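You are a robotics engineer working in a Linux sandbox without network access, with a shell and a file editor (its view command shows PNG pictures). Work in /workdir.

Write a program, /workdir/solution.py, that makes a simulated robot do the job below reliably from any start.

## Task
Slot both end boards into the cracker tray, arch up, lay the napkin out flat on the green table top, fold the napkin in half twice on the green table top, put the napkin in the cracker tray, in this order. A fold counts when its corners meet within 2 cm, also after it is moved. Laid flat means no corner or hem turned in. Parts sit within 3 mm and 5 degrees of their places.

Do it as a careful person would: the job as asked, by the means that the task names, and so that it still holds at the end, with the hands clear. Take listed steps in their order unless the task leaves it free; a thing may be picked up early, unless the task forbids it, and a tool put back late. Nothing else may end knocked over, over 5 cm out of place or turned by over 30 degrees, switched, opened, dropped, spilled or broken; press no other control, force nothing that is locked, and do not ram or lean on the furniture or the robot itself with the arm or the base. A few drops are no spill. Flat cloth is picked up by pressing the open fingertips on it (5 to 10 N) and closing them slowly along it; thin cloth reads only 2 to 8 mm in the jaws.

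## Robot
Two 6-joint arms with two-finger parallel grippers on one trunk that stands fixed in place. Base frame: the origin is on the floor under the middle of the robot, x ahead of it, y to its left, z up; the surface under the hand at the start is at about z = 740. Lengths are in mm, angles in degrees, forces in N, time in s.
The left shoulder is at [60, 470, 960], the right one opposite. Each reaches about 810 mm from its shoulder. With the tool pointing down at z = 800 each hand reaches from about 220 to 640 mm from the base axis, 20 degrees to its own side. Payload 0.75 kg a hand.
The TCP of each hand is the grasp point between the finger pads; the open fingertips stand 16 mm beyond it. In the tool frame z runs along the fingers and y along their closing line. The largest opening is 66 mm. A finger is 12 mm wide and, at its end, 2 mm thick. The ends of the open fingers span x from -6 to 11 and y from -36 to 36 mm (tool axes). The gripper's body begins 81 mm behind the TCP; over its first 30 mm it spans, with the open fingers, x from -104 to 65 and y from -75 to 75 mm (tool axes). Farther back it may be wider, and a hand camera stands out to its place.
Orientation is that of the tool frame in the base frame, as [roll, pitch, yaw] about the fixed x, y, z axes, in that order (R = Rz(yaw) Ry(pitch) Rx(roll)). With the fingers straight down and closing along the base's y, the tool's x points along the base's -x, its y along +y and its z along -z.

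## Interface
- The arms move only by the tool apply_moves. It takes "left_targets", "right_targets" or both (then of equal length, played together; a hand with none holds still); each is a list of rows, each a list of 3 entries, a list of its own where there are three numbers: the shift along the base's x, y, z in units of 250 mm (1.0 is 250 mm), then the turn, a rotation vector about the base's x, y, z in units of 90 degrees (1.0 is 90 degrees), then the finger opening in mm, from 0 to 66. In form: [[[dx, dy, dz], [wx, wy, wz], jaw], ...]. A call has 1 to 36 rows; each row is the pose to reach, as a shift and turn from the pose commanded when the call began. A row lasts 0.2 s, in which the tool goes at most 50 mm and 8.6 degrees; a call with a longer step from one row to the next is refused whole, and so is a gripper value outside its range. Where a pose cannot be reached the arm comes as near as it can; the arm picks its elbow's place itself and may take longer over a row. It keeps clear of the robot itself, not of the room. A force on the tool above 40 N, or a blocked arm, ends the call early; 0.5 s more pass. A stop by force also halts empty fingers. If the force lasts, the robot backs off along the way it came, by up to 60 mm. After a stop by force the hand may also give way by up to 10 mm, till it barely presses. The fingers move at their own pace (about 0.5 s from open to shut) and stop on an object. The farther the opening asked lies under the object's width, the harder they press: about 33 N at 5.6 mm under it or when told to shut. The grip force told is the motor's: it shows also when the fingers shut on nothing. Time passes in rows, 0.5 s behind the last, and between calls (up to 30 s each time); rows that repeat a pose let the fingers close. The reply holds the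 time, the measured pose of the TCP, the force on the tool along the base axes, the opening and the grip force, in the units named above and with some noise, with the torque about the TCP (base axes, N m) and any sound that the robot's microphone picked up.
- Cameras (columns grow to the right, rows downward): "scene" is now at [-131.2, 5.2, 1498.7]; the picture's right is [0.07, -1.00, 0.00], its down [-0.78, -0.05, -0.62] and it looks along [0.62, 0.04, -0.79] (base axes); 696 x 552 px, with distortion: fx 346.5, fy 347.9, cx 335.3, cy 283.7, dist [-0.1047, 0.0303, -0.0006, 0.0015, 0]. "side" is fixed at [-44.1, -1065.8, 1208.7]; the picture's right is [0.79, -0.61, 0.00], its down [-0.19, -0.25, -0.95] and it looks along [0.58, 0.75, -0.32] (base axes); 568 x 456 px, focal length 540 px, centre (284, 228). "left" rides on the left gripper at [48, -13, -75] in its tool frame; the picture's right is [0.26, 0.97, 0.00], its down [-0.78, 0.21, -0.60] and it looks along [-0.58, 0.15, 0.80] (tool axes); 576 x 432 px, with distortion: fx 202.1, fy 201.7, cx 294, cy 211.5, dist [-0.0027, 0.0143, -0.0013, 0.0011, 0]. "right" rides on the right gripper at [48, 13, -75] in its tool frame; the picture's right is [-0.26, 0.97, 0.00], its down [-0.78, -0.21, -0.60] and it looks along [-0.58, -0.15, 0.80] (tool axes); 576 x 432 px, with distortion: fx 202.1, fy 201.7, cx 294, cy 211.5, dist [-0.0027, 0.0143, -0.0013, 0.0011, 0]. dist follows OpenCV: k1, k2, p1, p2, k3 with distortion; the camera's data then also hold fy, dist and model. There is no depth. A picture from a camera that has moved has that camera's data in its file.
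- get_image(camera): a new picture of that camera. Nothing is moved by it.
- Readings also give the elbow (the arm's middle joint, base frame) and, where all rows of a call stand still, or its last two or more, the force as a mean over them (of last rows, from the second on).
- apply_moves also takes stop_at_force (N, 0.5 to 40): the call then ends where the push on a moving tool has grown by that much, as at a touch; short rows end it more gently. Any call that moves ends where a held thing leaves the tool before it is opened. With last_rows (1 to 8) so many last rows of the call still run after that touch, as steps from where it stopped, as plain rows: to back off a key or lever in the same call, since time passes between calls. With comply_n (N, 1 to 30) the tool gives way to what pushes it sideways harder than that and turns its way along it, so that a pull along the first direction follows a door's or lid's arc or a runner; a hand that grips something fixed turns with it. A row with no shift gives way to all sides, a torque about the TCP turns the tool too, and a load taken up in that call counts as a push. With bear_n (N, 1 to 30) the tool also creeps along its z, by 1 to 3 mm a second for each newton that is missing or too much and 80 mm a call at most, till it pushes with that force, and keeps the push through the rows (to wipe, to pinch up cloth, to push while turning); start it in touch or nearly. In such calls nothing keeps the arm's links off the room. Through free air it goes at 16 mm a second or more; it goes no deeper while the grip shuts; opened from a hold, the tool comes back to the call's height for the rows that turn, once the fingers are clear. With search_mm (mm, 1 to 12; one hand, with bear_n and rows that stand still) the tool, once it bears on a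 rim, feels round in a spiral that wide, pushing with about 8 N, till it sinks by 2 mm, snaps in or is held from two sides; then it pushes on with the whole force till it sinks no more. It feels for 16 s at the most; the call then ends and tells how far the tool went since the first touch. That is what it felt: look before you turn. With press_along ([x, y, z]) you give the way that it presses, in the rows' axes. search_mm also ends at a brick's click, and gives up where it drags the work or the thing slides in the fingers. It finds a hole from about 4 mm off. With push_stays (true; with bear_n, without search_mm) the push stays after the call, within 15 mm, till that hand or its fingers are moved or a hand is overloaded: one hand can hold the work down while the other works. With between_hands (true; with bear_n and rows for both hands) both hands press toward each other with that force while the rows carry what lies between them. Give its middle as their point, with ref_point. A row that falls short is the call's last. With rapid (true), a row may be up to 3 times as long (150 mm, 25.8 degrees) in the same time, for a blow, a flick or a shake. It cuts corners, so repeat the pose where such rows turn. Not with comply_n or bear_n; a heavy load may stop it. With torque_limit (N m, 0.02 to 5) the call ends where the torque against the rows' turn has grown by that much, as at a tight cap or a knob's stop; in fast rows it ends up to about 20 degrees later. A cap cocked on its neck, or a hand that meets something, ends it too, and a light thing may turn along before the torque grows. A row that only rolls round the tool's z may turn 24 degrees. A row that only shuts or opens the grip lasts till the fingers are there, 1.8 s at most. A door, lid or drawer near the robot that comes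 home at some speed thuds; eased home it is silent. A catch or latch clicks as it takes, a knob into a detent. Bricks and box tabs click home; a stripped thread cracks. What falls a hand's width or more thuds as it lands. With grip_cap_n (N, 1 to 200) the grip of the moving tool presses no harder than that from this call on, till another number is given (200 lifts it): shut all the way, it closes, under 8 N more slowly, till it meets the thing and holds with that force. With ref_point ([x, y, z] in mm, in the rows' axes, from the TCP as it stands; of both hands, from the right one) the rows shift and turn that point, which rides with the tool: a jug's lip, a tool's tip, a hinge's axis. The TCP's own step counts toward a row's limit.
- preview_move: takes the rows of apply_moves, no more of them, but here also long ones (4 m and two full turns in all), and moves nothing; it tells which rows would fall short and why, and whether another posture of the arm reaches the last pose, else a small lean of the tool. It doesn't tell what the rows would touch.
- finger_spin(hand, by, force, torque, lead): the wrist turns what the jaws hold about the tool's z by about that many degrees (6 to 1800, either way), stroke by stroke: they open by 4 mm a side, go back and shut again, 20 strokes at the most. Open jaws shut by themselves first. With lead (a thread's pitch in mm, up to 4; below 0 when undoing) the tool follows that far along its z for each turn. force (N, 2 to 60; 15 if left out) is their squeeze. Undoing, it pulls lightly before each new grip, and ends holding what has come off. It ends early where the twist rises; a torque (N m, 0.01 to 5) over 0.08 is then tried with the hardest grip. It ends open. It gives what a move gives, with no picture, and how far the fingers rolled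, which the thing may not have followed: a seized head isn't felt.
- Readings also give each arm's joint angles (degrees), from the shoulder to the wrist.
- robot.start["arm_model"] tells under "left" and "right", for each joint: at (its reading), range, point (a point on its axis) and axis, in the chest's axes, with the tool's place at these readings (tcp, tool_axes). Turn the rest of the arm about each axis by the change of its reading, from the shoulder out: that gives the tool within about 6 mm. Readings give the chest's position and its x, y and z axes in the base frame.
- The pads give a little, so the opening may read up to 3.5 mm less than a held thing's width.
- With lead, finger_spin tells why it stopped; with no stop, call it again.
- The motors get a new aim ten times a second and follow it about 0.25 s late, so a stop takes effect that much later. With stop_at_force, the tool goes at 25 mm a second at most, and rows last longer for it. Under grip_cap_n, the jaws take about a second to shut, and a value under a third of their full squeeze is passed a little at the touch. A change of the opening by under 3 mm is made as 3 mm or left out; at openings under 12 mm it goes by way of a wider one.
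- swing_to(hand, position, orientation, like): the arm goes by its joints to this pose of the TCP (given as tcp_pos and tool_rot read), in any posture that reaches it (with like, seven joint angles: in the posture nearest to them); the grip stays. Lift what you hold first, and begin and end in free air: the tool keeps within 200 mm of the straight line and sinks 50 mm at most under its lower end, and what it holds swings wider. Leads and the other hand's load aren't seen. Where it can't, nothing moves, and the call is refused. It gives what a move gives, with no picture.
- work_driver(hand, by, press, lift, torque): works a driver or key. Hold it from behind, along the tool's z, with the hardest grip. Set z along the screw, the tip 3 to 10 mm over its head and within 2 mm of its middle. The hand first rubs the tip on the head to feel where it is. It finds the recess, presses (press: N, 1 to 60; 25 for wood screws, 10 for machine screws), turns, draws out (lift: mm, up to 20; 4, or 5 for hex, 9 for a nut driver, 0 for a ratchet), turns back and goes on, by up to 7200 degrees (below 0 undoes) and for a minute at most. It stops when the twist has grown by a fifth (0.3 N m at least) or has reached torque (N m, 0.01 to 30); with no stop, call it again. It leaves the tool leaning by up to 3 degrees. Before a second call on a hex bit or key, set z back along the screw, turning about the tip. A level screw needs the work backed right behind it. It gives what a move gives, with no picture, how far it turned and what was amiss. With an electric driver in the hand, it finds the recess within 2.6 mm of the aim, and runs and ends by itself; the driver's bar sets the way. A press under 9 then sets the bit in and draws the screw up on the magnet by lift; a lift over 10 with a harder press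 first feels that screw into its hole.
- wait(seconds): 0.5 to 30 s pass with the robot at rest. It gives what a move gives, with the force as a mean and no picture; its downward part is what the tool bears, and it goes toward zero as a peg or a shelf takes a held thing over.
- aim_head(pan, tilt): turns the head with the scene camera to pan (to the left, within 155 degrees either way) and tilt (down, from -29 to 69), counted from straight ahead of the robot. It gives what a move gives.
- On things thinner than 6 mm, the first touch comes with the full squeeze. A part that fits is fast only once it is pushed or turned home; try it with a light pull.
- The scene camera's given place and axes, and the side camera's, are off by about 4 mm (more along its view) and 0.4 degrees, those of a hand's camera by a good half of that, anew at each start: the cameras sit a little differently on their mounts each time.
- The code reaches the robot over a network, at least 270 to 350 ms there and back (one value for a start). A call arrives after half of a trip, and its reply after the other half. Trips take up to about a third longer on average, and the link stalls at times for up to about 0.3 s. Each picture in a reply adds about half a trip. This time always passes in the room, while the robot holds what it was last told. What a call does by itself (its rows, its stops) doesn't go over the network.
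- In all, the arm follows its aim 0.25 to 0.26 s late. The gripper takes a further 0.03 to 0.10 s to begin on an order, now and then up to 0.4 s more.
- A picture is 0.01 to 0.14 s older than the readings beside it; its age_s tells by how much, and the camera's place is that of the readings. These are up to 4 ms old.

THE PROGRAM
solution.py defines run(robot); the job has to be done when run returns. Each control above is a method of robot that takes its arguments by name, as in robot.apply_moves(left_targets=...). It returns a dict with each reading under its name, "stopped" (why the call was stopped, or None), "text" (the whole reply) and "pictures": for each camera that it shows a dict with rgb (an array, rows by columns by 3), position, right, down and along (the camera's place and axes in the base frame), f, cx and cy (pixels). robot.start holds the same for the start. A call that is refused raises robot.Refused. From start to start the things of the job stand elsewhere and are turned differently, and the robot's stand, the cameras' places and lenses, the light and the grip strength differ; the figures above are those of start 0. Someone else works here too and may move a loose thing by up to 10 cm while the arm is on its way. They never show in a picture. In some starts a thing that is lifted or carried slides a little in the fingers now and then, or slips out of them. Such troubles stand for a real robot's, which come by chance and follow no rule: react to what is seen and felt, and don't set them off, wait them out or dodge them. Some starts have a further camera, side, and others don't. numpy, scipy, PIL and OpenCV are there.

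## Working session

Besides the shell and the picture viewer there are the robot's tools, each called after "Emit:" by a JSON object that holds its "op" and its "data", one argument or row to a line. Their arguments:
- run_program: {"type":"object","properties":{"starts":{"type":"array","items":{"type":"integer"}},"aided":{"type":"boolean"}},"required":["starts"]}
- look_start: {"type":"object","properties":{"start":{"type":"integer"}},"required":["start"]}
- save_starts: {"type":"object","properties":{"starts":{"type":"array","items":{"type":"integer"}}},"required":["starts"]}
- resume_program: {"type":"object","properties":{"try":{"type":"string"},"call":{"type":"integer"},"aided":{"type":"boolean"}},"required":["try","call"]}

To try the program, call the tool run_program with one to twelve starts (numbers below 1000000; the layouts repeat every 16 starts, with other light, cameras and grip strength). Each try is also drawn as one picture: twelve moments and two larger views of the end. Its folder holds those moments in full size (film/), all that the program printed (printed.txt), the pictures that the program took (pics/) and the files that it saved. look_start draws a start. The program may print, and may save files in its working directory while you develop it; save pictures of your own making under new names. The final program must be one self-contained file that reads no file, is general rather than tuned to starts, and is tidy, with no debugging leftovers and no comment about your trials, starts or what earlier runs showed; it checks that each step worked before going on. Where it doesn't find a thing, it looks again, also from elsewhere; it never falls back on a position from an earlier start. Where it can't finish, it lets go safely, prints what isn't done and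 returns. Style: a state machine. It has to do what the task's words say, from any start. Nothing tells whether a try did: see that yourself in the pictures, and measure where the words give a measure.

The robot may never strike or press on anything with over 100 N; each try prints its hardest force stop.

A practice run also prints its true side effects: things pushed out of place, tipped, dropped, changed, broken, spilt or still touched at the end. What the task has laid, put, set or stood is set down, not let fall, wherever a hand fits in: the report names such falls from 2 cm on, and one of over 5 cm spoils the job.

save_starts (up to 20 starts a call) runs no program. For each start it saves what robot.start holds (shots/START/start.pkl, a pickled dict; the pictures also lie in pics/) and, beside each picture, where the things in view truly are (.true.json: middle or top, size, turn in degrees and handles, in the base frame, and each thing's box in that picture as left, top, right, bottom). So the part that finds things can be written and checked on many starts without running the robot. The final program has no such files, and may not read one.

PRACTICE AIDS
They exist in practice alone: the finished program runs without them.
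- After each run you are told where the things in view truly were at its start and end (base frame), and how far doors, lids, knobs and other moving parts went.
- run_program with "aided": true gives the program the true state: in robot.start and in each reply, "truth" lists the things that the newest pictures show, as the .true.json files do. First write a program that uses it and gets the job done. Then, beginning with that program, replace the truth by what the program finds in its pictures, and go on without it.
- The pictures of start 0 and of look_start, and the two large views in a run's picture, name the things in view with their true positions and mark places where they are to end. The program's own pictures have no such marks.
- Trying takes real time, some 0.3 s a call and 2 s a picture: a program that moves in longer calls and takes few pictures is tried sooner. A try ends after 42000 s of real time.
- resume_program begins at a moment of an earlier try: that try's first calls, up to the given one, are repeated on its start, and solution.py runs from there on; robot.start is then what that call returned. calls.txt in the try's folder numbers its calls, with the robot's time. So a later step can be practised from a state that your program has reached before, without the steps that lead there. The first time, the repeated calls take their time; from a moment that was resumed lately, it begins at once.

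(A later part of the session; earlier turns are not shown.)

```bash
cd /workdir; cat src/i_hands.py src/j_job.py
```

```text
# ---------------------------------------------------------------- handling cloth

PINCH_FORCE, THINNEST_CLOTH, THICKEST_CLOTH, HEM_DIP = 12.0, 1.0, 16.0, 5.0


def holds_cloth(arm):
    return arm.jaw == 0 and THINNEST_CLOTH < arm.gap <= THICKEST_CLOTH


class Hands:
    """What the fingers do with cloth."""

    def __init__(self, rig):
        self.rig = rig

    def approach(self, poses, jaw):
        self.rig.travel({arm: shifted(T, UP * 45) for arm, T in poses.items()}, jaw=jaw, height=860)
        self.rig.move({arm: shifted(T, UP * (arm.floor + 12)) for arm, T in poses.items()}, speed=120)
        self.rig.move({arm: shifted(T, UP * (arm.floor + 3)) for arm, T in poses.items()}, speed=50)

    def feel_floor(self, arms):
        """Notes the height at which the fingertips read when they bear on the table."""
        for arm in arms:
            edge = apply(arm.pose, box([-1.0, 9.4], [0.0], [TIP]))[:, 2].min() - TABLE_Z - 0.5
            arm.floor = float(np.clip(edge, -7.0, arm.floor + 4.0))

    def bear(self, rows, force):
        """Bears on the table through rows of (pose, opening) for each arm."""
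        return self.rig.play({arm: [(arm.joints(T), jaw) for T, jaw in steps] for arm, steps in rows.items()},
                             bear_n=force, press_along=DOWN)

    @staticmethod
    def righted(arm, angle):
        """The arm's pose, tipped by as much of this angle as a row and the arm's reach allow."""
        poses = (tipped(arm.pose, part * np.clip(angle, -7, 7)) for part in (1.0, 0.7, 0.4))
        return next((T for T in poses if arm.slack(T) > 0), arm.pose)

    def pinch(self, arms, gap, force):
        """Bears on the cloth with both open fingertips alike and shuts them; returns the arms that hold nothing."""
        self.bear({arm: [(arm.pose, gap)] * 3 for arm in arms}, force)
        level = {arm: self.righted(arm, -1.3 * tilt_of(arm.pose)) for arm in arms}
        self.bear({arm: [(T, gap)] * 3 + [(T, 0.0)] for arm, T in level.items()}, force)
        if any(arm.gap > THICKEST_CLOTH for arm in arms):
            self.bear({arm: [(arm.pose, 0.0)] for arm in arms}, force)
        self.feel_floor(arms)
        return [arm for arm in arms if not holds_cloth(arm)]

    def take(self, poses, lip=None):
        """Pinches the cloth with these poses, one maybe on the lip to this side, and lifts it a little.

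        A hand that misses tries once more. Returns the poses in which the fingertips came down.
        """
        self.approach(poses, PINCH_GAP)
        if lip is not None:
            arm = max(poses, key=lambda arm: tip_of(poses[arm]) @ lip)
            self.tread_hem(arm, poses[arm], lip)
        landed = {arm: arm.pose for arm in poses}
        empty = self.pinch(poses, PINCH_GAP, PINCH_FORCE)
        if empty:
            self.bear({arm: [(arm.pose, PINCH_GAP + 8)] for arm in empty}, 6)
            empty = self.pinch(empty, PINCH_GAP + 8, PINCH_FORCE + 4)
        if empty:
            self.unpinch(poses)
            raise Setback("the fingers did not get hold of the napkin")
        self.follow({arm: [shifted(arm.pose, UP * 18)] for arm in poses}, speed=80)
        return landed

    def hem_miss(self, arm, outward, level):
        """The shift and the turn that would bring the fingertips onto the lip of the hem that the hand's camera shows."""
        hem = find_hem(self.rig.look(arm), np.r_[touch_of(arm.pose)[:2], level], outward)
        if hem is None:
            raise Setback("the hem is not to be seen from the hand")
        return (hem[0] - LIP_INSET) * outward, wrap(bearing(outward) + hem[1] - tool_yaw(arm.pose), 180)

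    def tread_hem(self, arm, T, outward):
        """Sets both fingertips, which hover near this pose, down just inside a hem."""
        level = TABLE_Z + arm.floor
        for attempt in range(5):
            shift, slant = self.hem_miss(arm, outward, level)
            if attempt and np.linalg.norm(shift) < 1.5 and abs(slant) < 4:
                return
            aside = (touch_of(T) - touch_of(arm.pose)) - outward * ((touch_of(T) - touch_of(arm.pose)) @ outward)
            point = np.r_[(touch_of(arm.pose) + shift + aside)[:2], level]
            T = about_tips(T, UP * np.clip(wrap(tool_yaw(arm.pose) + slant - tool_yaw(T)), -8, 8))
            T = shifted(T, point - touch_of(T))
            if attempt:
                self.rig.move({arm: shifted(arm.pose, UP * 10)}, speed=50)
            self.rig.move({arm: [shifted(T, UP * height) for height in (10, 3)]}, speed=40, hold=1)
            self.bear({arm: [(arm.pose, arm.jaw)] * 4}, 5)
            self.feel_floor([arm])
            level = touch_of(arm.pose)[2]
        raise Setback("the fingertips did not get onto the hem")

    def follow(self, paths, first=0, last=None, **options):
        """Moves along a stretch of planned paths with the cloth in the fingers."""
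        reply = self.rig.move({arm: path[first:last] for arm, path in paths.items()}, **options)
        if not all(map(holds_cloth, paths)):
            raise Setback("the napkin slipped from the fingers")
        if reply["stopped"] or any(apart(arm.pose, path[first:last][-1])[0] > 40 for arm, path in paths.items()):
            raise Setback("the hands fell short with the napkin")

    def lay_fold(self, paths, travel):
        """Lifts cloth by its fold line, lets it come to rest, lays it down and lets go."""
        self.follow(paths, 0, -4, speed=130, hold=3)
        self.follow(paths, -4, None, speed=110)
        self.release(paths, 14 * travel)

    def lay_out(self, paths, travel):
        """Lays down cloth that hangs from near its leading end, and draws that straight with the leading fingertips."""
        self.follow(paths, 0, -6, speed=130, hold=3)
        self.follow(paths, -6, -3, speed=110)
        self.follow(paths, -3, -1, speed=60)
        self.bear({arm: [(arm.pose, 0.0)] * 2 for arm in paths}, 4)
        rows = {}
        for arm, (*_, down, end) in paths.items():
            first = self.righted(arm, -HEM_DIP * np.sign(down[:3, 1] @ travel) - tilt_of(arm.pose))
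            end = shifted(end, UP * (tip_of(first) - tip_of(end))[2])
            last = next((T for T in [tipped(end, tilt_of(first) - tilt_of(end))] if arm.slack(T) > 0), end)
            rows[arm] = [(first, 0.0)] + [(blend(first, last, part), DRAW_GAP) for part in (0, 0.25, 0.5, 0.75, 1, 1)]
        self.bear(rows, 4)
        self.rise(paths)

    def stretch(self, moving, holding):
        """Draws one hand away from the other until the cloth between them is taut."""
        pair = Pair({arm: arm.pose for arm in (moving, holding)})
        outward = pair.outward(moving)
        if pair.span < WHOLE_SPAN - 20:
            self.rig.move({moving: [shifted(moving.pose, outward * step) for step in (-8, 3)]}, speed=50, hold=1)
            self.rig.move({moving: shifted(moving.pose, outward * (WHOLE_SPAN - pair.span))}, speed=25, stop_at_force=5)
        if not (holds_cloth(moving) and holds_cloth(holding)):
            raise Setback("the napkin slipped from the fingers")

    def rise(self, arms, sweep=(0.0, 0.0, 0.0)):
        self.rig.move({arm: [arm.nearest(shifted(arm.pose, sweep + UP * height)) for height in (6, 70)] for arm in arms}, speed=110)

    def release(self, arms, sweep=(0.0, 0.0, 0.0)):
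        """Opens the fingers a little and draws them off the cloth."""
        self.rig.grip(arms, 16.0)
        self.rise(arms, sweep)

    def unpinch(self, arms):
        """Opens the fingers on the table, so that they smooth out what they had drawn up, and lifts them."""
        self.bear({arm: [(arm.pose, 0.0)] * 2 + [(arm.pose, PINCH_GAP)] for arm in arms}, 5)
        self.rise(arms)

    def draw(self, strokes):
        """Sets the fingertips on the cloth and slides it along the table: for each arm a first pose and a shift."""
        self.approach({arm: first for arm, (first, _) in strokes.items()}, STROKE_GAP)
        self.bear({arm: [(arm.pose, STROKE_GAP)] * 2 for arm in strokes}, 4)
        self.rig.move({arm: shifted(arm.pose, shift) for arm, (_, shift) in strokes.items()},
                      speed=100, hold=1, bear_n=4, press_along=DOWN)
        self.rise(strokes)


# ---------------------------------------------------------------- the job

class Job:
    """The state machine: each state is a method that returns the name of the next."""

    def __init__(self, robot):
        self.rig = Rig(robot)
        self.arms = self.left, self.right = self.rig.left, self.rig.right
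        self.joiner, self.hands = Joiner(self.rig, self.right), Hands(self.rig)
        self.tray, self.seated, self.racked = None, [], [-1, 1]
        self.table, self.cloth, self.home, self.goal = None, None, None, None
        self.leading, self.pulled, self.open_sides = np.zeros(3), [], []
        self.slot, self.rack_moved, self.setbacks = None, pose(), {}

    def run(self):
        state = "orient"
        while state != "done":
            try:
                state = getattr(self, state)()
            except Setback as setback:
                print(f"{state}: {setback}")
                self.setbacks[state] = self.setbacks.get(state, 0) + 1
                if self.setbacks[state] > 4:
                    break

    def park(self, *arms):
        """Takes the hands up and aside, out of the scene camera's view of the table."""
        goals = {arm: tool_pose([270, 480 if arm is self.left else -520, 1080], 180) for arm in arms}
        goals = {arm: T for arm, T in goals.items() if apart(arm.pose, T)[0] > 30}
        if goals:
            self.rig.travel(goals)

    def survey(self):
        """A picture of the table, with the tray's place brought up to date."""
        shot = self.rig.look()
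        if self.tray is not None:
            tray = tray_bodies(self.tray[0].frame.world, self.seated)
            if best_fit([shot], [tray], outline=(5, 3), edge=(2, 1.5))[1] > 0.55:
                self.tray = tray
                return shot
        T = find_tray(shot, self.seated)
        if T is None:
            raise Setback("the tray is not to be seen")
        self.tray = tray_bodies(T, self.seated)
        return shot

    def orient(self):
        """Finds the tray, and calibrates both arms and all cameras on it."""
        rig, left, right = self.rig, self.left, self.right
        self.park(left, right)
        rig.call("aim_head", pan=0.0, tilt=52.0)
        self.survey()
        tray = self.tray[0].frame.world
        middle, views = tray[:3, 3] + UP * 20, []
        for group in ([(right, middle + [-80, -40, 350], 180, 8), (left, [380, 330, 1000], 90, 52)],
                      [(right, middle + [-60, 230, 260], 90, 48)],
                      [(right, middle + [40, -120, 280], 90, 0), (left, [450, 150, 1000], 45, 50)],
                      [(right, middle + [-100, -200, 300], 230, 45), (left, [330, 20, 1000], 100, 45)]):
            rig.travel({arm: arm.nearest(viewing_pose(middle, np.array(eye), yaw, slant)) for arm, eye, yaw, slant in group})
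            for arm, *_ in group:
                shot = rig.look(arm, 15, 5)
                mount = measure_mount(shot, arm)
                if fit([shot], [Body(TRAY, Frame(tray))], outline=(40, 30, 20, 10, 5)).min() > 0.5:
                    views.append((arm, arm.q.copy(), shot, mount))
        self.park(left, right)
        self.tray = tray_bodies(calibrate(rig, rig.look(), views, tray), ())
        return "fetch_board"

    def fetch_board(self):
        """Takes the nearest board out of the rack."""
        self.park(self.right)
        shot = self.survey()
        rack = find_rack(shot, self.racked, self.tray)
        if rack is None:
            raise Setback("the rack is not to be seen")
        self.slot = self.free_slots(rack[0].frame.world)[0]
        rack = self.joiner.take(rack, *plan_fetch(self.right, rack, self.tray, self.slot), self.tray)
        table = Table(shot, self.tray[0].frame.world)
        move, T = plan_pull(self.right, rack, self.joiner.grip, self.tray, table, self.rack_moved)
        if not np.allclose(move, pose()):
            self.joiner.pull(T)
            self.rack_moved = self.rack_moved @ move
        self.racked = self.racked[1:]
        self.joiner.lift()
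        return "seat_board"

    def free_slots(self, rack):
        """The empty slots, the one farther from the rack first."""
        tray = self.tray[0].frame.world
        return sorted({-1, 1} - set(self.seated), key=lambda side: -apart(tray @ slot_pose(side), rack)[0])

    def seat_board(self):
        """Slots the board in the hand into the tray."""
        if self.setbacks.get("seat_board"):
            self.survey()
        ways = ways_to_seat(self.right, self.right.pose, self.joiner.grip, self.tray, self.slot)
        if not ways:
            raise Setback("the slot is out of reach")
        tray = self.joiner.seat(self.tray, ways[0][1], self.seated)
        self.seated.append(self.slot)
        self.tray = tray_bodies(tray[0].frame.world, self.seated)
        return "fetch_board" if self.racked else "spread"

    def view_napkin(self):
        self.park(*self.arms)
        self.table = Table(self.survey(), self.tray[0].frame.world)
        if self.table.cloth is None:
            raise Setback("the napkin is not to be seen")
        self.cloth = Cloth(self.table)
        return self.table, self.cloth

    def spread(self):
        """Looks at the napkin and decides how to get it flat."""
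        table, cloth = self.view_napkin()
        self.home, self.open_sides = free_middle(table), []
        if cloth.flaws(table.near) < 1 + 0.15 * len(self.pulled):
            return "fold"
        if cloth.nearly_open and len(self.pulled) < 3:
            return "smooth"
        self.goal = self.home
        return "drag" if np.linalg.norm(cloth.middle - self.home) > 130 else "hang"

    def drag(self):
        """Slides the napkin over the table by its foremost part, which also loosens a heap."""
        strokes = plan_drag(self.table, self.cloth, self.arms, self.goal)
        if strokes is None:
            raise Setback("the napkin is out of reach")
        self.hands.draw(strokes)
        self.leading = np.zeros(3)
        return "spread"

    def hang(self):
        """Lifts the napkin by the ends of its most hem-like edge, stretches it and lays it out."""
        margin = CORNER_INSET + 5 * self.setbacks.get("hang", 0) % 15
        plan = plan_hang(self.table, self.cloth, self.arms, self.home, self.leading, margin)
        if plan is None:
            self.goal = self.home + [0, 220, 0]
            return "drag"
        poses, way = plan
        self.hands.take(poses)
        paths = plan_lift(self.table, self.pair(), self.home)
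        if paths is None:
            raise Setback("the napkin cannot be lifted")
        self.hands.follow(paths, speed=130, hold=2)
        self.hands.stretch(self.left, self.right)
        lay, paths = plan_opening(self.table, self.pair(), self.home, way)
        self.hands.lay_out(paths, lay.travel)
        self.leading, self.pulled = lay.travel, []
        return "spread"

    def smooth(self):
        """Pulls the hem straight that needs it most, with the fingertips on its two corners."""
        plan = plan_smoothing(self.table, self.cloth, self.arms, self.pulled)
        if plan is None:
            return "hang"
        self.hands.draw(plan[0])
        self.pulled.append(plan[1])
        return "spread"

    def set_down(self):
        """Lays what the hands still hold of the napkin on the free middle of the table."""
        holding = [arm for arm in self.arms if holds_cloth(arm)]
        if holding and max(arm.tip[2] for arm in holding) > TABLE_Z + 70:
            self.park(*(arm for arm in self.arms if arm not in holding))
            middle, paths = np.mean([arm.tip for arm in holding], axis=0), None
            for reach in (1.0, 0.5, 0.0):
                first, last = self.home + [90 * reach, 0, middle[2] - TABLE_Z], self.home + [-110 * reach, 0, 10]
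                paths = paths or self.table.carry({arm: arm.pose for arm in holding}, [
                    {arm: (arm.tip + first + part * (last - first) - middle, tool_yaw(arm.pose), DOWN) for arm in holding}
                    for part in (0.0, 0.5, 1.0)])
            self.rig.move(paths or {arm: arm.nearest(shifted(arm.pose, UP * (TABLE_Z + 70 - middle[2]))) for arm in holding},
                          speed=110)
        low = [arm for arm in self.arms if arm in holding or arm.tip[2] < TABLE_Z + 30]
        if low:
            self.hands.release(low)
        return "spread"

    def pair(self):
        return Pair({arm: arm.pose for arm in self.arms})

    def fold(self):
        """Pinches the napkin's middle line at both ends, lifts it and lays the doubled cloth down."""
        open_side = self.open_sides[0] if self.open_sides else None
        poses, lay, paths = plan_fold(self.table, self.arms, self.cloth.corners, open_side)
        if open_side is None:
            upper = rot_z(Pair(poses).line - lay.line) @ -lay.travel
            self.hands.take({arm: shifted(T, upper * (LIP + UPPER_GAIN) / 2) for arm, T in poses.items()})
        else:
            across = heading(Pair(poses).line)
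            landed = self.hands.take(poses, across * np.sign(across @ open_side))
            paths = lay_paths(self.table, Pair(landed, ease=0.0), lay, lay.fold_course()) or paths
        self.hands.lay_fold(paths, lay.travel)
        self.open_sides = [rot_z(lay.line - Pair(poses).line) @ side for side in self.open_sides] + [-lay.travel]
        return "check_fold"

    def check_fold(self):
        self.view_napkin()
        return "fold" if len(self.open_sides) < 2 else "stow"

    def stow(self):
        """Carries the folded napkin by the corner where its four corners lie, and lays it in the tray."""
        cloth = self.cloth
        k = np.argmax(cloth.corners @ sum(self.open_sides))
        T, lay, paths = plan_stowing(self.table, self.right, cloth.corners[k],
                                     unit(cloth.corners[k - 2] - cloth.corners[k]), self.tray[0].frame.world)
        self.hands.take({self.right: T})
        self.hands.lay_out(paths, lay.travel)
        return "inspect"

    def inspect(self):
        self.park(*self.arms)
        self.survey()
        return "done"


def run(robot):
    Job(robot).run()
```

```bash
cd /workdir; cat dev/fold.py dev/e42.py dev/harness.py dev/trace.py dev/dry.py dev/dummy.py
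```

```text
def cs(): return ' '.join('(%d,%d,%d)'%(c[0],c[1],c[2]-740) for c in truec())
def say(tag,J,*looks):
    line='%s %s g%.1f/%.1f'%(tag,cs(),J.left.gap,J.right.gap); print(line); note(line,st(J.arms))
    for a in looks: J.rig.look(a)
def fold1(J,end=(290,100)):
    H=J.hands; c=J.cloth.corners; m=(c+np.roll(c,-1,axis=0))/2
    poses=min(filter(None,[fold_grasp(J.table,J.arms,e,(HEM_INSET,HEM_INSET)) for e in (m[[0,2]],m[[1,3]])]),key=lambda g:g[0])[1]
    if math.sin(math.radians(tool_yaw(poses[J.left])))>0: poses[J.left]=about_tips(poses[J.left],poses[J.left][:3,2]*180)
    lay=Lay(end,90,1,225); paths=lay_paths(J.table,Pair(poses,ease=0.0),lay,lay.fold_course())
    H.take(poses); H.follow(paths,0,-4,speed=130,hold=3); H.follow(paths,-4,None,speed=110); keepjob(J); return lay
def wipe(J,lay,marks=((165,13),(150,14),(135,14),(120,14),(105,16),(90,20),(75,26),(60,33),(45,40),(30,40),(20,40),(10,40),(0,40),(0,28),(0,16),(0,4)),less=3):
    H,L,Rt,rig=J.hands,J.left,J.right,J.rig; a,b=L.tip,Rt.tip; C=np.r_[((a+b)/2+15*lay.travel)[:2],TABLE_Z]
    H.release([Rt],14*lay.travel); J.park(Rt); say('fold1',J,None)
    first=bearing(a-C); sweep=wrap(bearing(b-C)-first); yaw=tool_yaw(L.pose); S=[]; flat=(b-C)*[1,1,0]; n=unit(lay.travel-lay.across); d=flat@n
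    for delta,alpha in marks:
        p=1-delta/180; c,s=heading(alpha)[:2]
        v=flat*(1-less/160*min(1,4*math.sin(math.pi*p)))-n*d*(1-c)+UP*(d*s+L.floor)
        S.append({L:(C+rot_z(-sweep*(1-p))@v,yaw+180*np.sign(sweep)*p,DOWN)})
    paths=J.table.carry({L:L.pose},S); note(*[posenote({L:T})+' z%d'%(tip_of(T)[2]-740) for T in paths[L]])
    for i,j in ((0,13),(13,16)):
        H.follow(paths,i,j,speed=100); say('wipe %d'%marks[j-1][0],J)
    H.release([L],14*lay.travel); say('left off',J,L)
    J.view_napkin(); say('off',J); print(naps()[-42:]); keepjob(J)
def twist(J,arm,centre,angle,shift=np.zeros(3),force=4,level=TABLE_Z):
    H=J.hands; found=[]
    for yaw in range(0,360,15):
        A,B=(tip_pose(np.r_[centre[:2],level]+p*shift,yaw+p*angle) for p in (0,1))
        s=min(arm.slack(blend(A,B,p)) for p in (0,.5,1))
        if s>3 and abs(arm.joints(A)[5]-arm.joints(B)[5])<abs(angle)+30: found.append((effort(arm,A,s)+effort(arm,B,s),A,B))
    _,A,B=min(found,key=lambda f:f[0]); H.approach({arm:A},66); H.bear({arm:[(arm.pose,66)]*3},force)
    H.bear({arm:[(H.righted(arm,-1.3*tilt_of(arm.pose)),66)]*2},force); say('pressed',J)
    J.rig.move({arm:shifted(B,UP*(arm.pose[2,3]-A[2,3]))},speed=80,hold=1,bear_n=force,press_along=DOWN); H.rise([arm]); say('twisted',J,arm)
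def across(J,arm,tip,out,depth=25,force=8):
    H=J.hands; T=min((o for o in J.table.stances(arm,tip-out*12,bearing(out)+90,66) if o[1][:3,0]@out>0),key=lambda o:o[0])[1]; note(posenote({arm:T}))
    H.approach({arm:T},66); H.bear({arm:[(arm.pose,66)]*3},force); J.rig.look(arm)
    P=H.righted(arm,-1.3*tilt_of(arm.pose)); d=(tip-out*depth-touch_of(arm.pose))*[1,1,0]
    H.bear({arm:[(shifted(P,d*p),66) for p in (0,.33,.67,1,1)]},force); say('funnel',J,arm); note('miss',touch_of(arm.pose)-tip+out*depth,tilt_of(arm.pose))
    H.bear({arm:[(arm.pose,0.0)]},force); H.feel_floor([arm]); say('shut',J,arm)
    H.follow({arm:[shifted(arm.pose,UP*25)]},speed=80); say('lifted',J,arm,None)
def haul(J,arm,marks,tray):
    """marks: (n,t,height,yaw) in the tray's frame, n into the tray from the left"""
    H=J.hands; b=-90+wrap(yaw_of(tray),90); n,t=heading(b),heading(b+90); o=np.r_[tray[:2,3],TABLE_Z]
    path=[tip_pose(o+a*n+c*t+UP*(h+arm.floor),b+y) for a,c,h,y in marks]; path=[arm.nearest(T) for T in path]
    for k in range(len(path)):
        H.follow({arm:path},k,k+1,speed=90); say('haul %d'%k,J,*([None] if k in (1,2,3) else []))
    J.rig.look(arm); J.rig.grip([arm],22); J.rig.move({arm:[shifted(arm.pose,UP*h) for h in (15,80)]},speed=80); say('free',J,arm); J.park(arm); say('tray',J,None); print(naps()[-48:])
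def trial(J):
    arm=J.right; tray=J.tray[0].frame.world; c=J.cloth.corners; mid=c.mean(0)
    twist(J,arm,mid,-45,np.array([25,0,0])); J.view_napkin(); print(naps()[-48:]); c=J.cloth.corners; k=c[:,1].argmin()
    across(J,arm,c[k],unit(c[k]-c[k-2]))
    haul(J,arm,[(-190,-25,55,0),(-140,-22,82,5),(-70,-5,82,15),(0,20,68,25),(50,45,40,30),(76,66,12,35)],tray)
def experiment(R):
    J=Job(R); restorejob(J,'/workdir/runs/026_start0/state_59.pkl')
    if R.truth is not None or R.time>10:
        for k in range(2): J.fetch_board(); J.seat_board()
    J.view_napkin(); lay=fold1(J); wipe(J,lay); trial(J)


# ================= dev harness (not part of the final program)
import pickle, time, traceback, os, sys
np.set_printoptions(precision=1, suppress=True, linewidth=200)
def _strip(r):
    r = dict(r)
    if r.get("pictures"): r["pictures"] = {k: {a: b for a, b in p.items() if a != "rgb"} for k, p in r["pictures"].items()}
    return r
class Recorder:
    def __init__(s, robot):
        s._r, s.start, s.Refused = robot, robot.start, robot.Refused
        s.log = [("start", {}, _strip(robot.start), 0)]; s.truth = robot.start.get("truth"); s.t0 = time.time(); s.time = robot.start.get("time", 0)
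        s.out = open("dev.txt", "w")
    def __getattr__(s, name):
        def f(**k):
            t = time.time()
            try: r = getattr(s._r, name)(**k)
            except s.Refused as e:
                s.log.append((name, k, {"refused": str(e)}, time.time() - t)); s.note("REFUSED", name, str(e)[:300]); raise
            s.log.append((name, k, _strip(r), time.time() - t))
            if r.get("truth"): s.truth = r["truth"]
            s.time = r.get("time", s.time)
            if r.get("stopped"): s.note("  stopped:", str(r["stopped"])[:200])
            for l in r.get("text", "").split("\n"):
                if "reach" in l or "sound" in l or "heard" in l: s.note("  text:", l[:200])
            return r
        return f
    def thing(s, name): return [t for t in s.truth or [] if t["name"] == name and "centre" in t]
    def note(s, *a):
        print("[%d t%.0f r%.0f]" % (len(s.log) - 1, s.time, time.time() - s.t0), *a, file=s.out); s.out.flush()
    def save(s): pickle.dump(s.log, open("log.pkl", "wb"))
R = None
def note(*a): R.note(*a)
def keep(rig, extra=None):
    pickle.dump(dict(head=rig.head_error, extra=extra, arms={a.name: (a.offsets, a.mount, a.side, a.jaw) for a in (rig.left, rig.right)}), open("state_%d.pkl" % (len(R.log) - 1), "wb"))
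    R.note("kept state")
def restore(rig, path):
    d = pickle.load(open(path, "rb")); rig.head_error = d["head"]; rig.head_doubt=(1.0,0.12)
    for a in (rig.left, rig.right): a.offsets, a.mount, a.side, a.jaw = d["arms"][a.name]
    return d["extra"]
def run(robot):
    global R
    R = Recorder(robot)
    try: experiment(R)
    except Exception:
        R.note(traceback.format_exc()); print(traceback.format_exc()[-150:])
    finally:
        R.save(); print("calls", len(R.log) - 1, "sim %.0f real %.0f" % (R.time, time.time() - R.t0))
def safe(f,*a,**k):
    try: f(*a,**k)
    except Exception as e: note('HOOK FAILED',repr(e))
def wrapm(owner,name,after=None,before=None):
    f=getattr(owner,name) if not isinstance(owner,dict) else owner[name]
    def g(*a,**k):
        if before: safe(before,*a,**k)
        try: r=f(*a,**k)
        except Setback as e:
            note('SETBACK in',name,e); raise
        if after: safe(after,r,*a,**k)
        return r
    if isinstance(owner,dict): owner[name]=g
    else: setattr(owner,name,g)
def tb():
    return [(t['name'][:5],t['centre'],t['yaw'],t['tilt']) for n in ('cracker tray','end board') for t in R.thing(n)]
def keepjob(J):
    d=dict(head=J.rig.head_error,arms={a.name:(a.offsets,a.mount,a.side,a.jaw) for a in (J.left,J.right)},floor=(J.left.floor,J.right.floor),
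      tray=None if J.tray is None else J.tray[0].frame.world,extra=None if J.tray is None else J.tray[0].frame.world,grip=J.joiner.grip,
      vars={k:v for k,v in vars(J).items() if k not in('rig','arms','left','right','joiner','hands','tray','table','cloth','plan')})
    try: pickle.dump(d,open('state_%d.pkl'%(len(R.log)-1),'wb'))
    except Exception as e: note('keep failed',e)
    R.save()
def restorejob(J,path):
    d=pickle.load(open(path,'rb')); restore(J.rig,path); vars(J).update(d.get('vars',{}))
    J.tray=tray_bodies(d['extra'],J.seated); J.joiner.grip=d.get('grip'); J.left.floor,J.right.floor=d.get('floor',(0,0))
def trace_states():
    for n in STATES:
        wrapm(Job,n,before=lambda J,n=n:(note('=====',n),keepjob(J)))
STATES=[n for n in ('orient','fetch_board','seat_board','spread','drag','hang','set_down','smooth','fold','check_fold','stow','inspect','finish') if hasattr(Job,n)]
def watch_after(r,J,shots,free,others=()):
    held=[b for b in free if b.frame.parent is shots[0].hand]
    D=inverse(J.drift)@J.arm.pose
    note('watch',(r*100).round().tolist(),'drift',D[:3,3]-J.arm.pose[:3,3],turn_vector(J.drift[:3,:3].T))
    note('   fit',[(b.frame.world[:3,3].round(1).tolist(),round(yaw_of(b.frame.world),1)) for b in free],[b.frame.play.change for b in held],'true',tb())
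wrapm(Joiner,'measure',watch_after)
wrapm(Joiner,'go',lambda r,J,path,**k:note('go err',(inverse(J.drift)@J.arm.pose)[:3,3]-path[-1][:3,3],turn_vector((inverse(J.drift)@J.arm.pose)[:3,:3]@path[-1][:3,:3].T),'F',J.arm.force,'gap',J.arm.gap))
wrapm(Joiner,'take',lambda r,J,*a:note('took gap',J.arm.gap,'F',J.arm.force,J.grip[:3,3],tb()))
wrapm(Joiner,'pull',lambda r,J,*a:note('pulled',tb()))
wrapm(Joiner,'lift',lambda r,J,*a:note('lifted',J.arm.gap,tb()))
wrapm(Joiner,'seat',lambda r,J,*a:note('seated',tb()))
wrapm(globals(),'plan_pull',lambda r,*a:note('plan pull',r[0][1,3],yaw_of(r[0])))
wrapm(globals(),'calibrate',lambda r,rig,sc,views,t:note('calib',len(views),r[:3,3],yaw_of(r),rig.left.offsets,rig.right.offsets,tb()))
trace_states()
def nap():
    n=R.thing('napkin')
    return (n[0]['own_corners'],'top',n[0]['top_z'],'open',n[0]['lies_open']) if n else ('unseen',)
def naps():
    n=R.thing('napkin')
    if not n: return 'unseen'
    C=np.array(n[0]['own_corners']); D=spatial.distance.pdist(C)
    return ' '.join('(%d,%d,%d)'%(c[0],c[1],c[2]-740) for c in C)+' top %d open %.2f d %s'%(n[0]['top_z']-740,n[0]['lies_open'],np.sort(D).round().astype(int))
def st(arms): return ' '.join('%s tip %s F %s gap %.1f fl %.1f'%(a.name[0],a.tip.round(),a.force.round(),a.gap,a.floor) for a in arms)
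def view_after(r,J):
    c=J.cloth; note('VIEW',naps()); note('   cloth',c.corners[:,:2].round().astype(int).tolist(),'len',c.lengths.round(),'blunt',c.blunt.round(),'rag',c.ragged.round(),'area %.2f skew %.0f flaws %.1f'%(c.share,c.skew,c.flaws(J.table.near)))
wrapm(Job,'view_napkin',view_after)
wrapm(Hands,'pinch',lambda r,H,poses,*a:note('pinch',st(poses),naps()))
wrapm(Hands,'follow',lambda r,H,paths,*a,**k:note('follow',st(paths),naps()))
wrapm(Hands,'release',lambda r,H,arms,*a,**k:note('released',naps()))
wrapm(Hands,'draw',lambda r,H,paths,*a,**k:note('drawn',naps()))
wrapm(Hands,'unpinch',lambda r,H,arms,*a,**k:note('unpinched',naps()))
wrapm(Hands,'stretch',lambda r,H,a,b:(note('stretched',st([a,b]),'span %.0f'%np.linalg.norm(a.tip-b.tip)),H.rig.look()))
def posenote(poses): return ' '.join('%s %s yaw %.0f lean %.0f%s'%(a.name[0],tip_of(T)[:2].round(),tool_yaw(T),math.degrees(math.acos(min(-T[2,2],1))),' askew'*bool(askew(T))) for a,T in poses.items())
wrapm(Hands,'take',before=lambda H,poses,*a,**k:note('take',posenote(poses)))
wrapm(Hands,'draw',before=lambda H,S:note('stroke',*['%s by %s'%(posenote({a:T}),d[:2].round()) for a,(T,d) in S.items()]))
def laynote(lay): return 'end %s line %d travel %s run %d'%(lay.end[:2],lay.line,lay.travel[:2],lay.run)
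wrapm(globals(),'plan_opening',lambda r,t,p,h,way:note('lay',laynote(r[0]),'FLIP' if r[0].way!=way else '',posenote({a:P[-1] for a,P in r[1].items()})))
wrapm(globals(),'plan_fold',lambda r,*a:note('lay',laynote(r[1])))
wrapm(Cloth,'edges',lambda r,*a:note('edges',[(round(float(c),1),a[:2].astype(int).tolist(),b[:2].astype(int).tolist()) for c,a,b in r[:3]]))
wrapm(Job,'inspect',lambda r,J:note('END',naps(),tb()))
# dry run of the built solution.py on a dummy robot: dry.py picture...
from dummy import *
os.makedirs('/tmp/dry',exist_ok=True); os.chdir('/tmp/dry')
st=pickle.load(open('/workdir/shots/9/start.pkl','rb'))
fs=sys.argv[1:] or ['008_start9/pics/068']
G={}; exec(compile(open('/workdir/solution.py').read(),'solution.py','exec'),G)
G['Job'].orient=lambda J:(J.survey(),'spread')[1]
hems=iter([(7,2),(10,1),(10,0)]*19); G['find_hem']=lambda *a:next(hems); G['find_checks']=lambda *a:(0.5,1)
D=Dummy(st,None); pics=[picture('/workdir/runs/'+f+'_scene.png') for f in fs]; D.pic=pics[0]
view=G['Job'].view_napkin
def nxt(J):
    if pics: D.pic=pics.pop(0)
    return view(J)
G['Job'].view_napkin=nxt
G['run'](D)
t=open('dev.txt').read(); print(len(t.split('\n')),'lines;',[l[:150] for l in t.split('\n') if 'HOOK' in l or 'SETBACK' in l or 'Error' in l][:4])
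from v import *
import time
class Dummy:
    """follows commands exactly (with the sag model undone roughly); shows one picture"""
    class Refused(Exception): pass
    def __init__(s,start,pic):
        s.pic=pic; s.T={h:rd(start,h) for h in('left','right')}; s.gap={'left':66,'right':66}; s.t=0; s.start=s.reply(); s.rows=0
        s.C={h:forward(h,command_for(joints_for(h,T),np.zeros(6))) for h,T in s.T.items()}
    def reply(s):
        r={'stopped':None,'text':'','time':s.t}
        for h,T in s.T.items():
            q=joints_for(h,T); r[h+'_tcp_pos']=T[:3,3]; r[h+'_tool_rot']=Rotation.from_matrix(T[:3,:3]).as_euler('xyz',degrees=True)
            r[h+'_finger_gap']=s.gap[h]; r[h+'_force']=[0,0,0]; r[h+'_joint angles']=np.insert(q*([-1,1,1,-1,1,-1] if h=='left' else 1),2,0)
        return r
    def get_image(s,camera): return {'pictures':{camera:s.pic}}
    def apply_moves(s,**k):
        for h in s.T:
            rows=k.get(h+'_targets')
            if not rows: continue
            P=np.array([[0,0,0]]+[r[0] for r in rows])*250; assert len(rows)<=36 and np.linalg.norm(np.diff(P,axis=0),axis=1).max()<=50.01,('step',np.linalg.norm(np.diff(P,axis=0),axis=1).round(),s.reply()[h+'_joint angles'].round(),s.T[h][:3,3].round())
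            q=joints_for(h,s.T[h]); C0=s.C[h]; n=len(rows)
            for d,w,j in rows:
                C=pose(C0[:3,3]+np.array(d)*250,turn(np.array(w)*90)@C0[:3,:3]); c=joints_for(h,C)
                if c is None: r=s.reply(); r['stopped']='short'; return r
                assert apart(C,s.C[h])[1]<8.61,'turn'
                for _ in range(3): q=q+np.clip(0,c-command_for(q,np.ones(6)),c-command_for(q,-np.ones(6)))
                s.C[h]=C; s.T[h]=forward(h,q); s.gap[h]=max(j,2)
        s.t+=n*.2+.8
        return s.reply()
def picture(f):
    p=json.load(open(f[:-4]+'.json')); p['rgb']=cv2.imread(f)[:,:,::-1].copy(); return p
```

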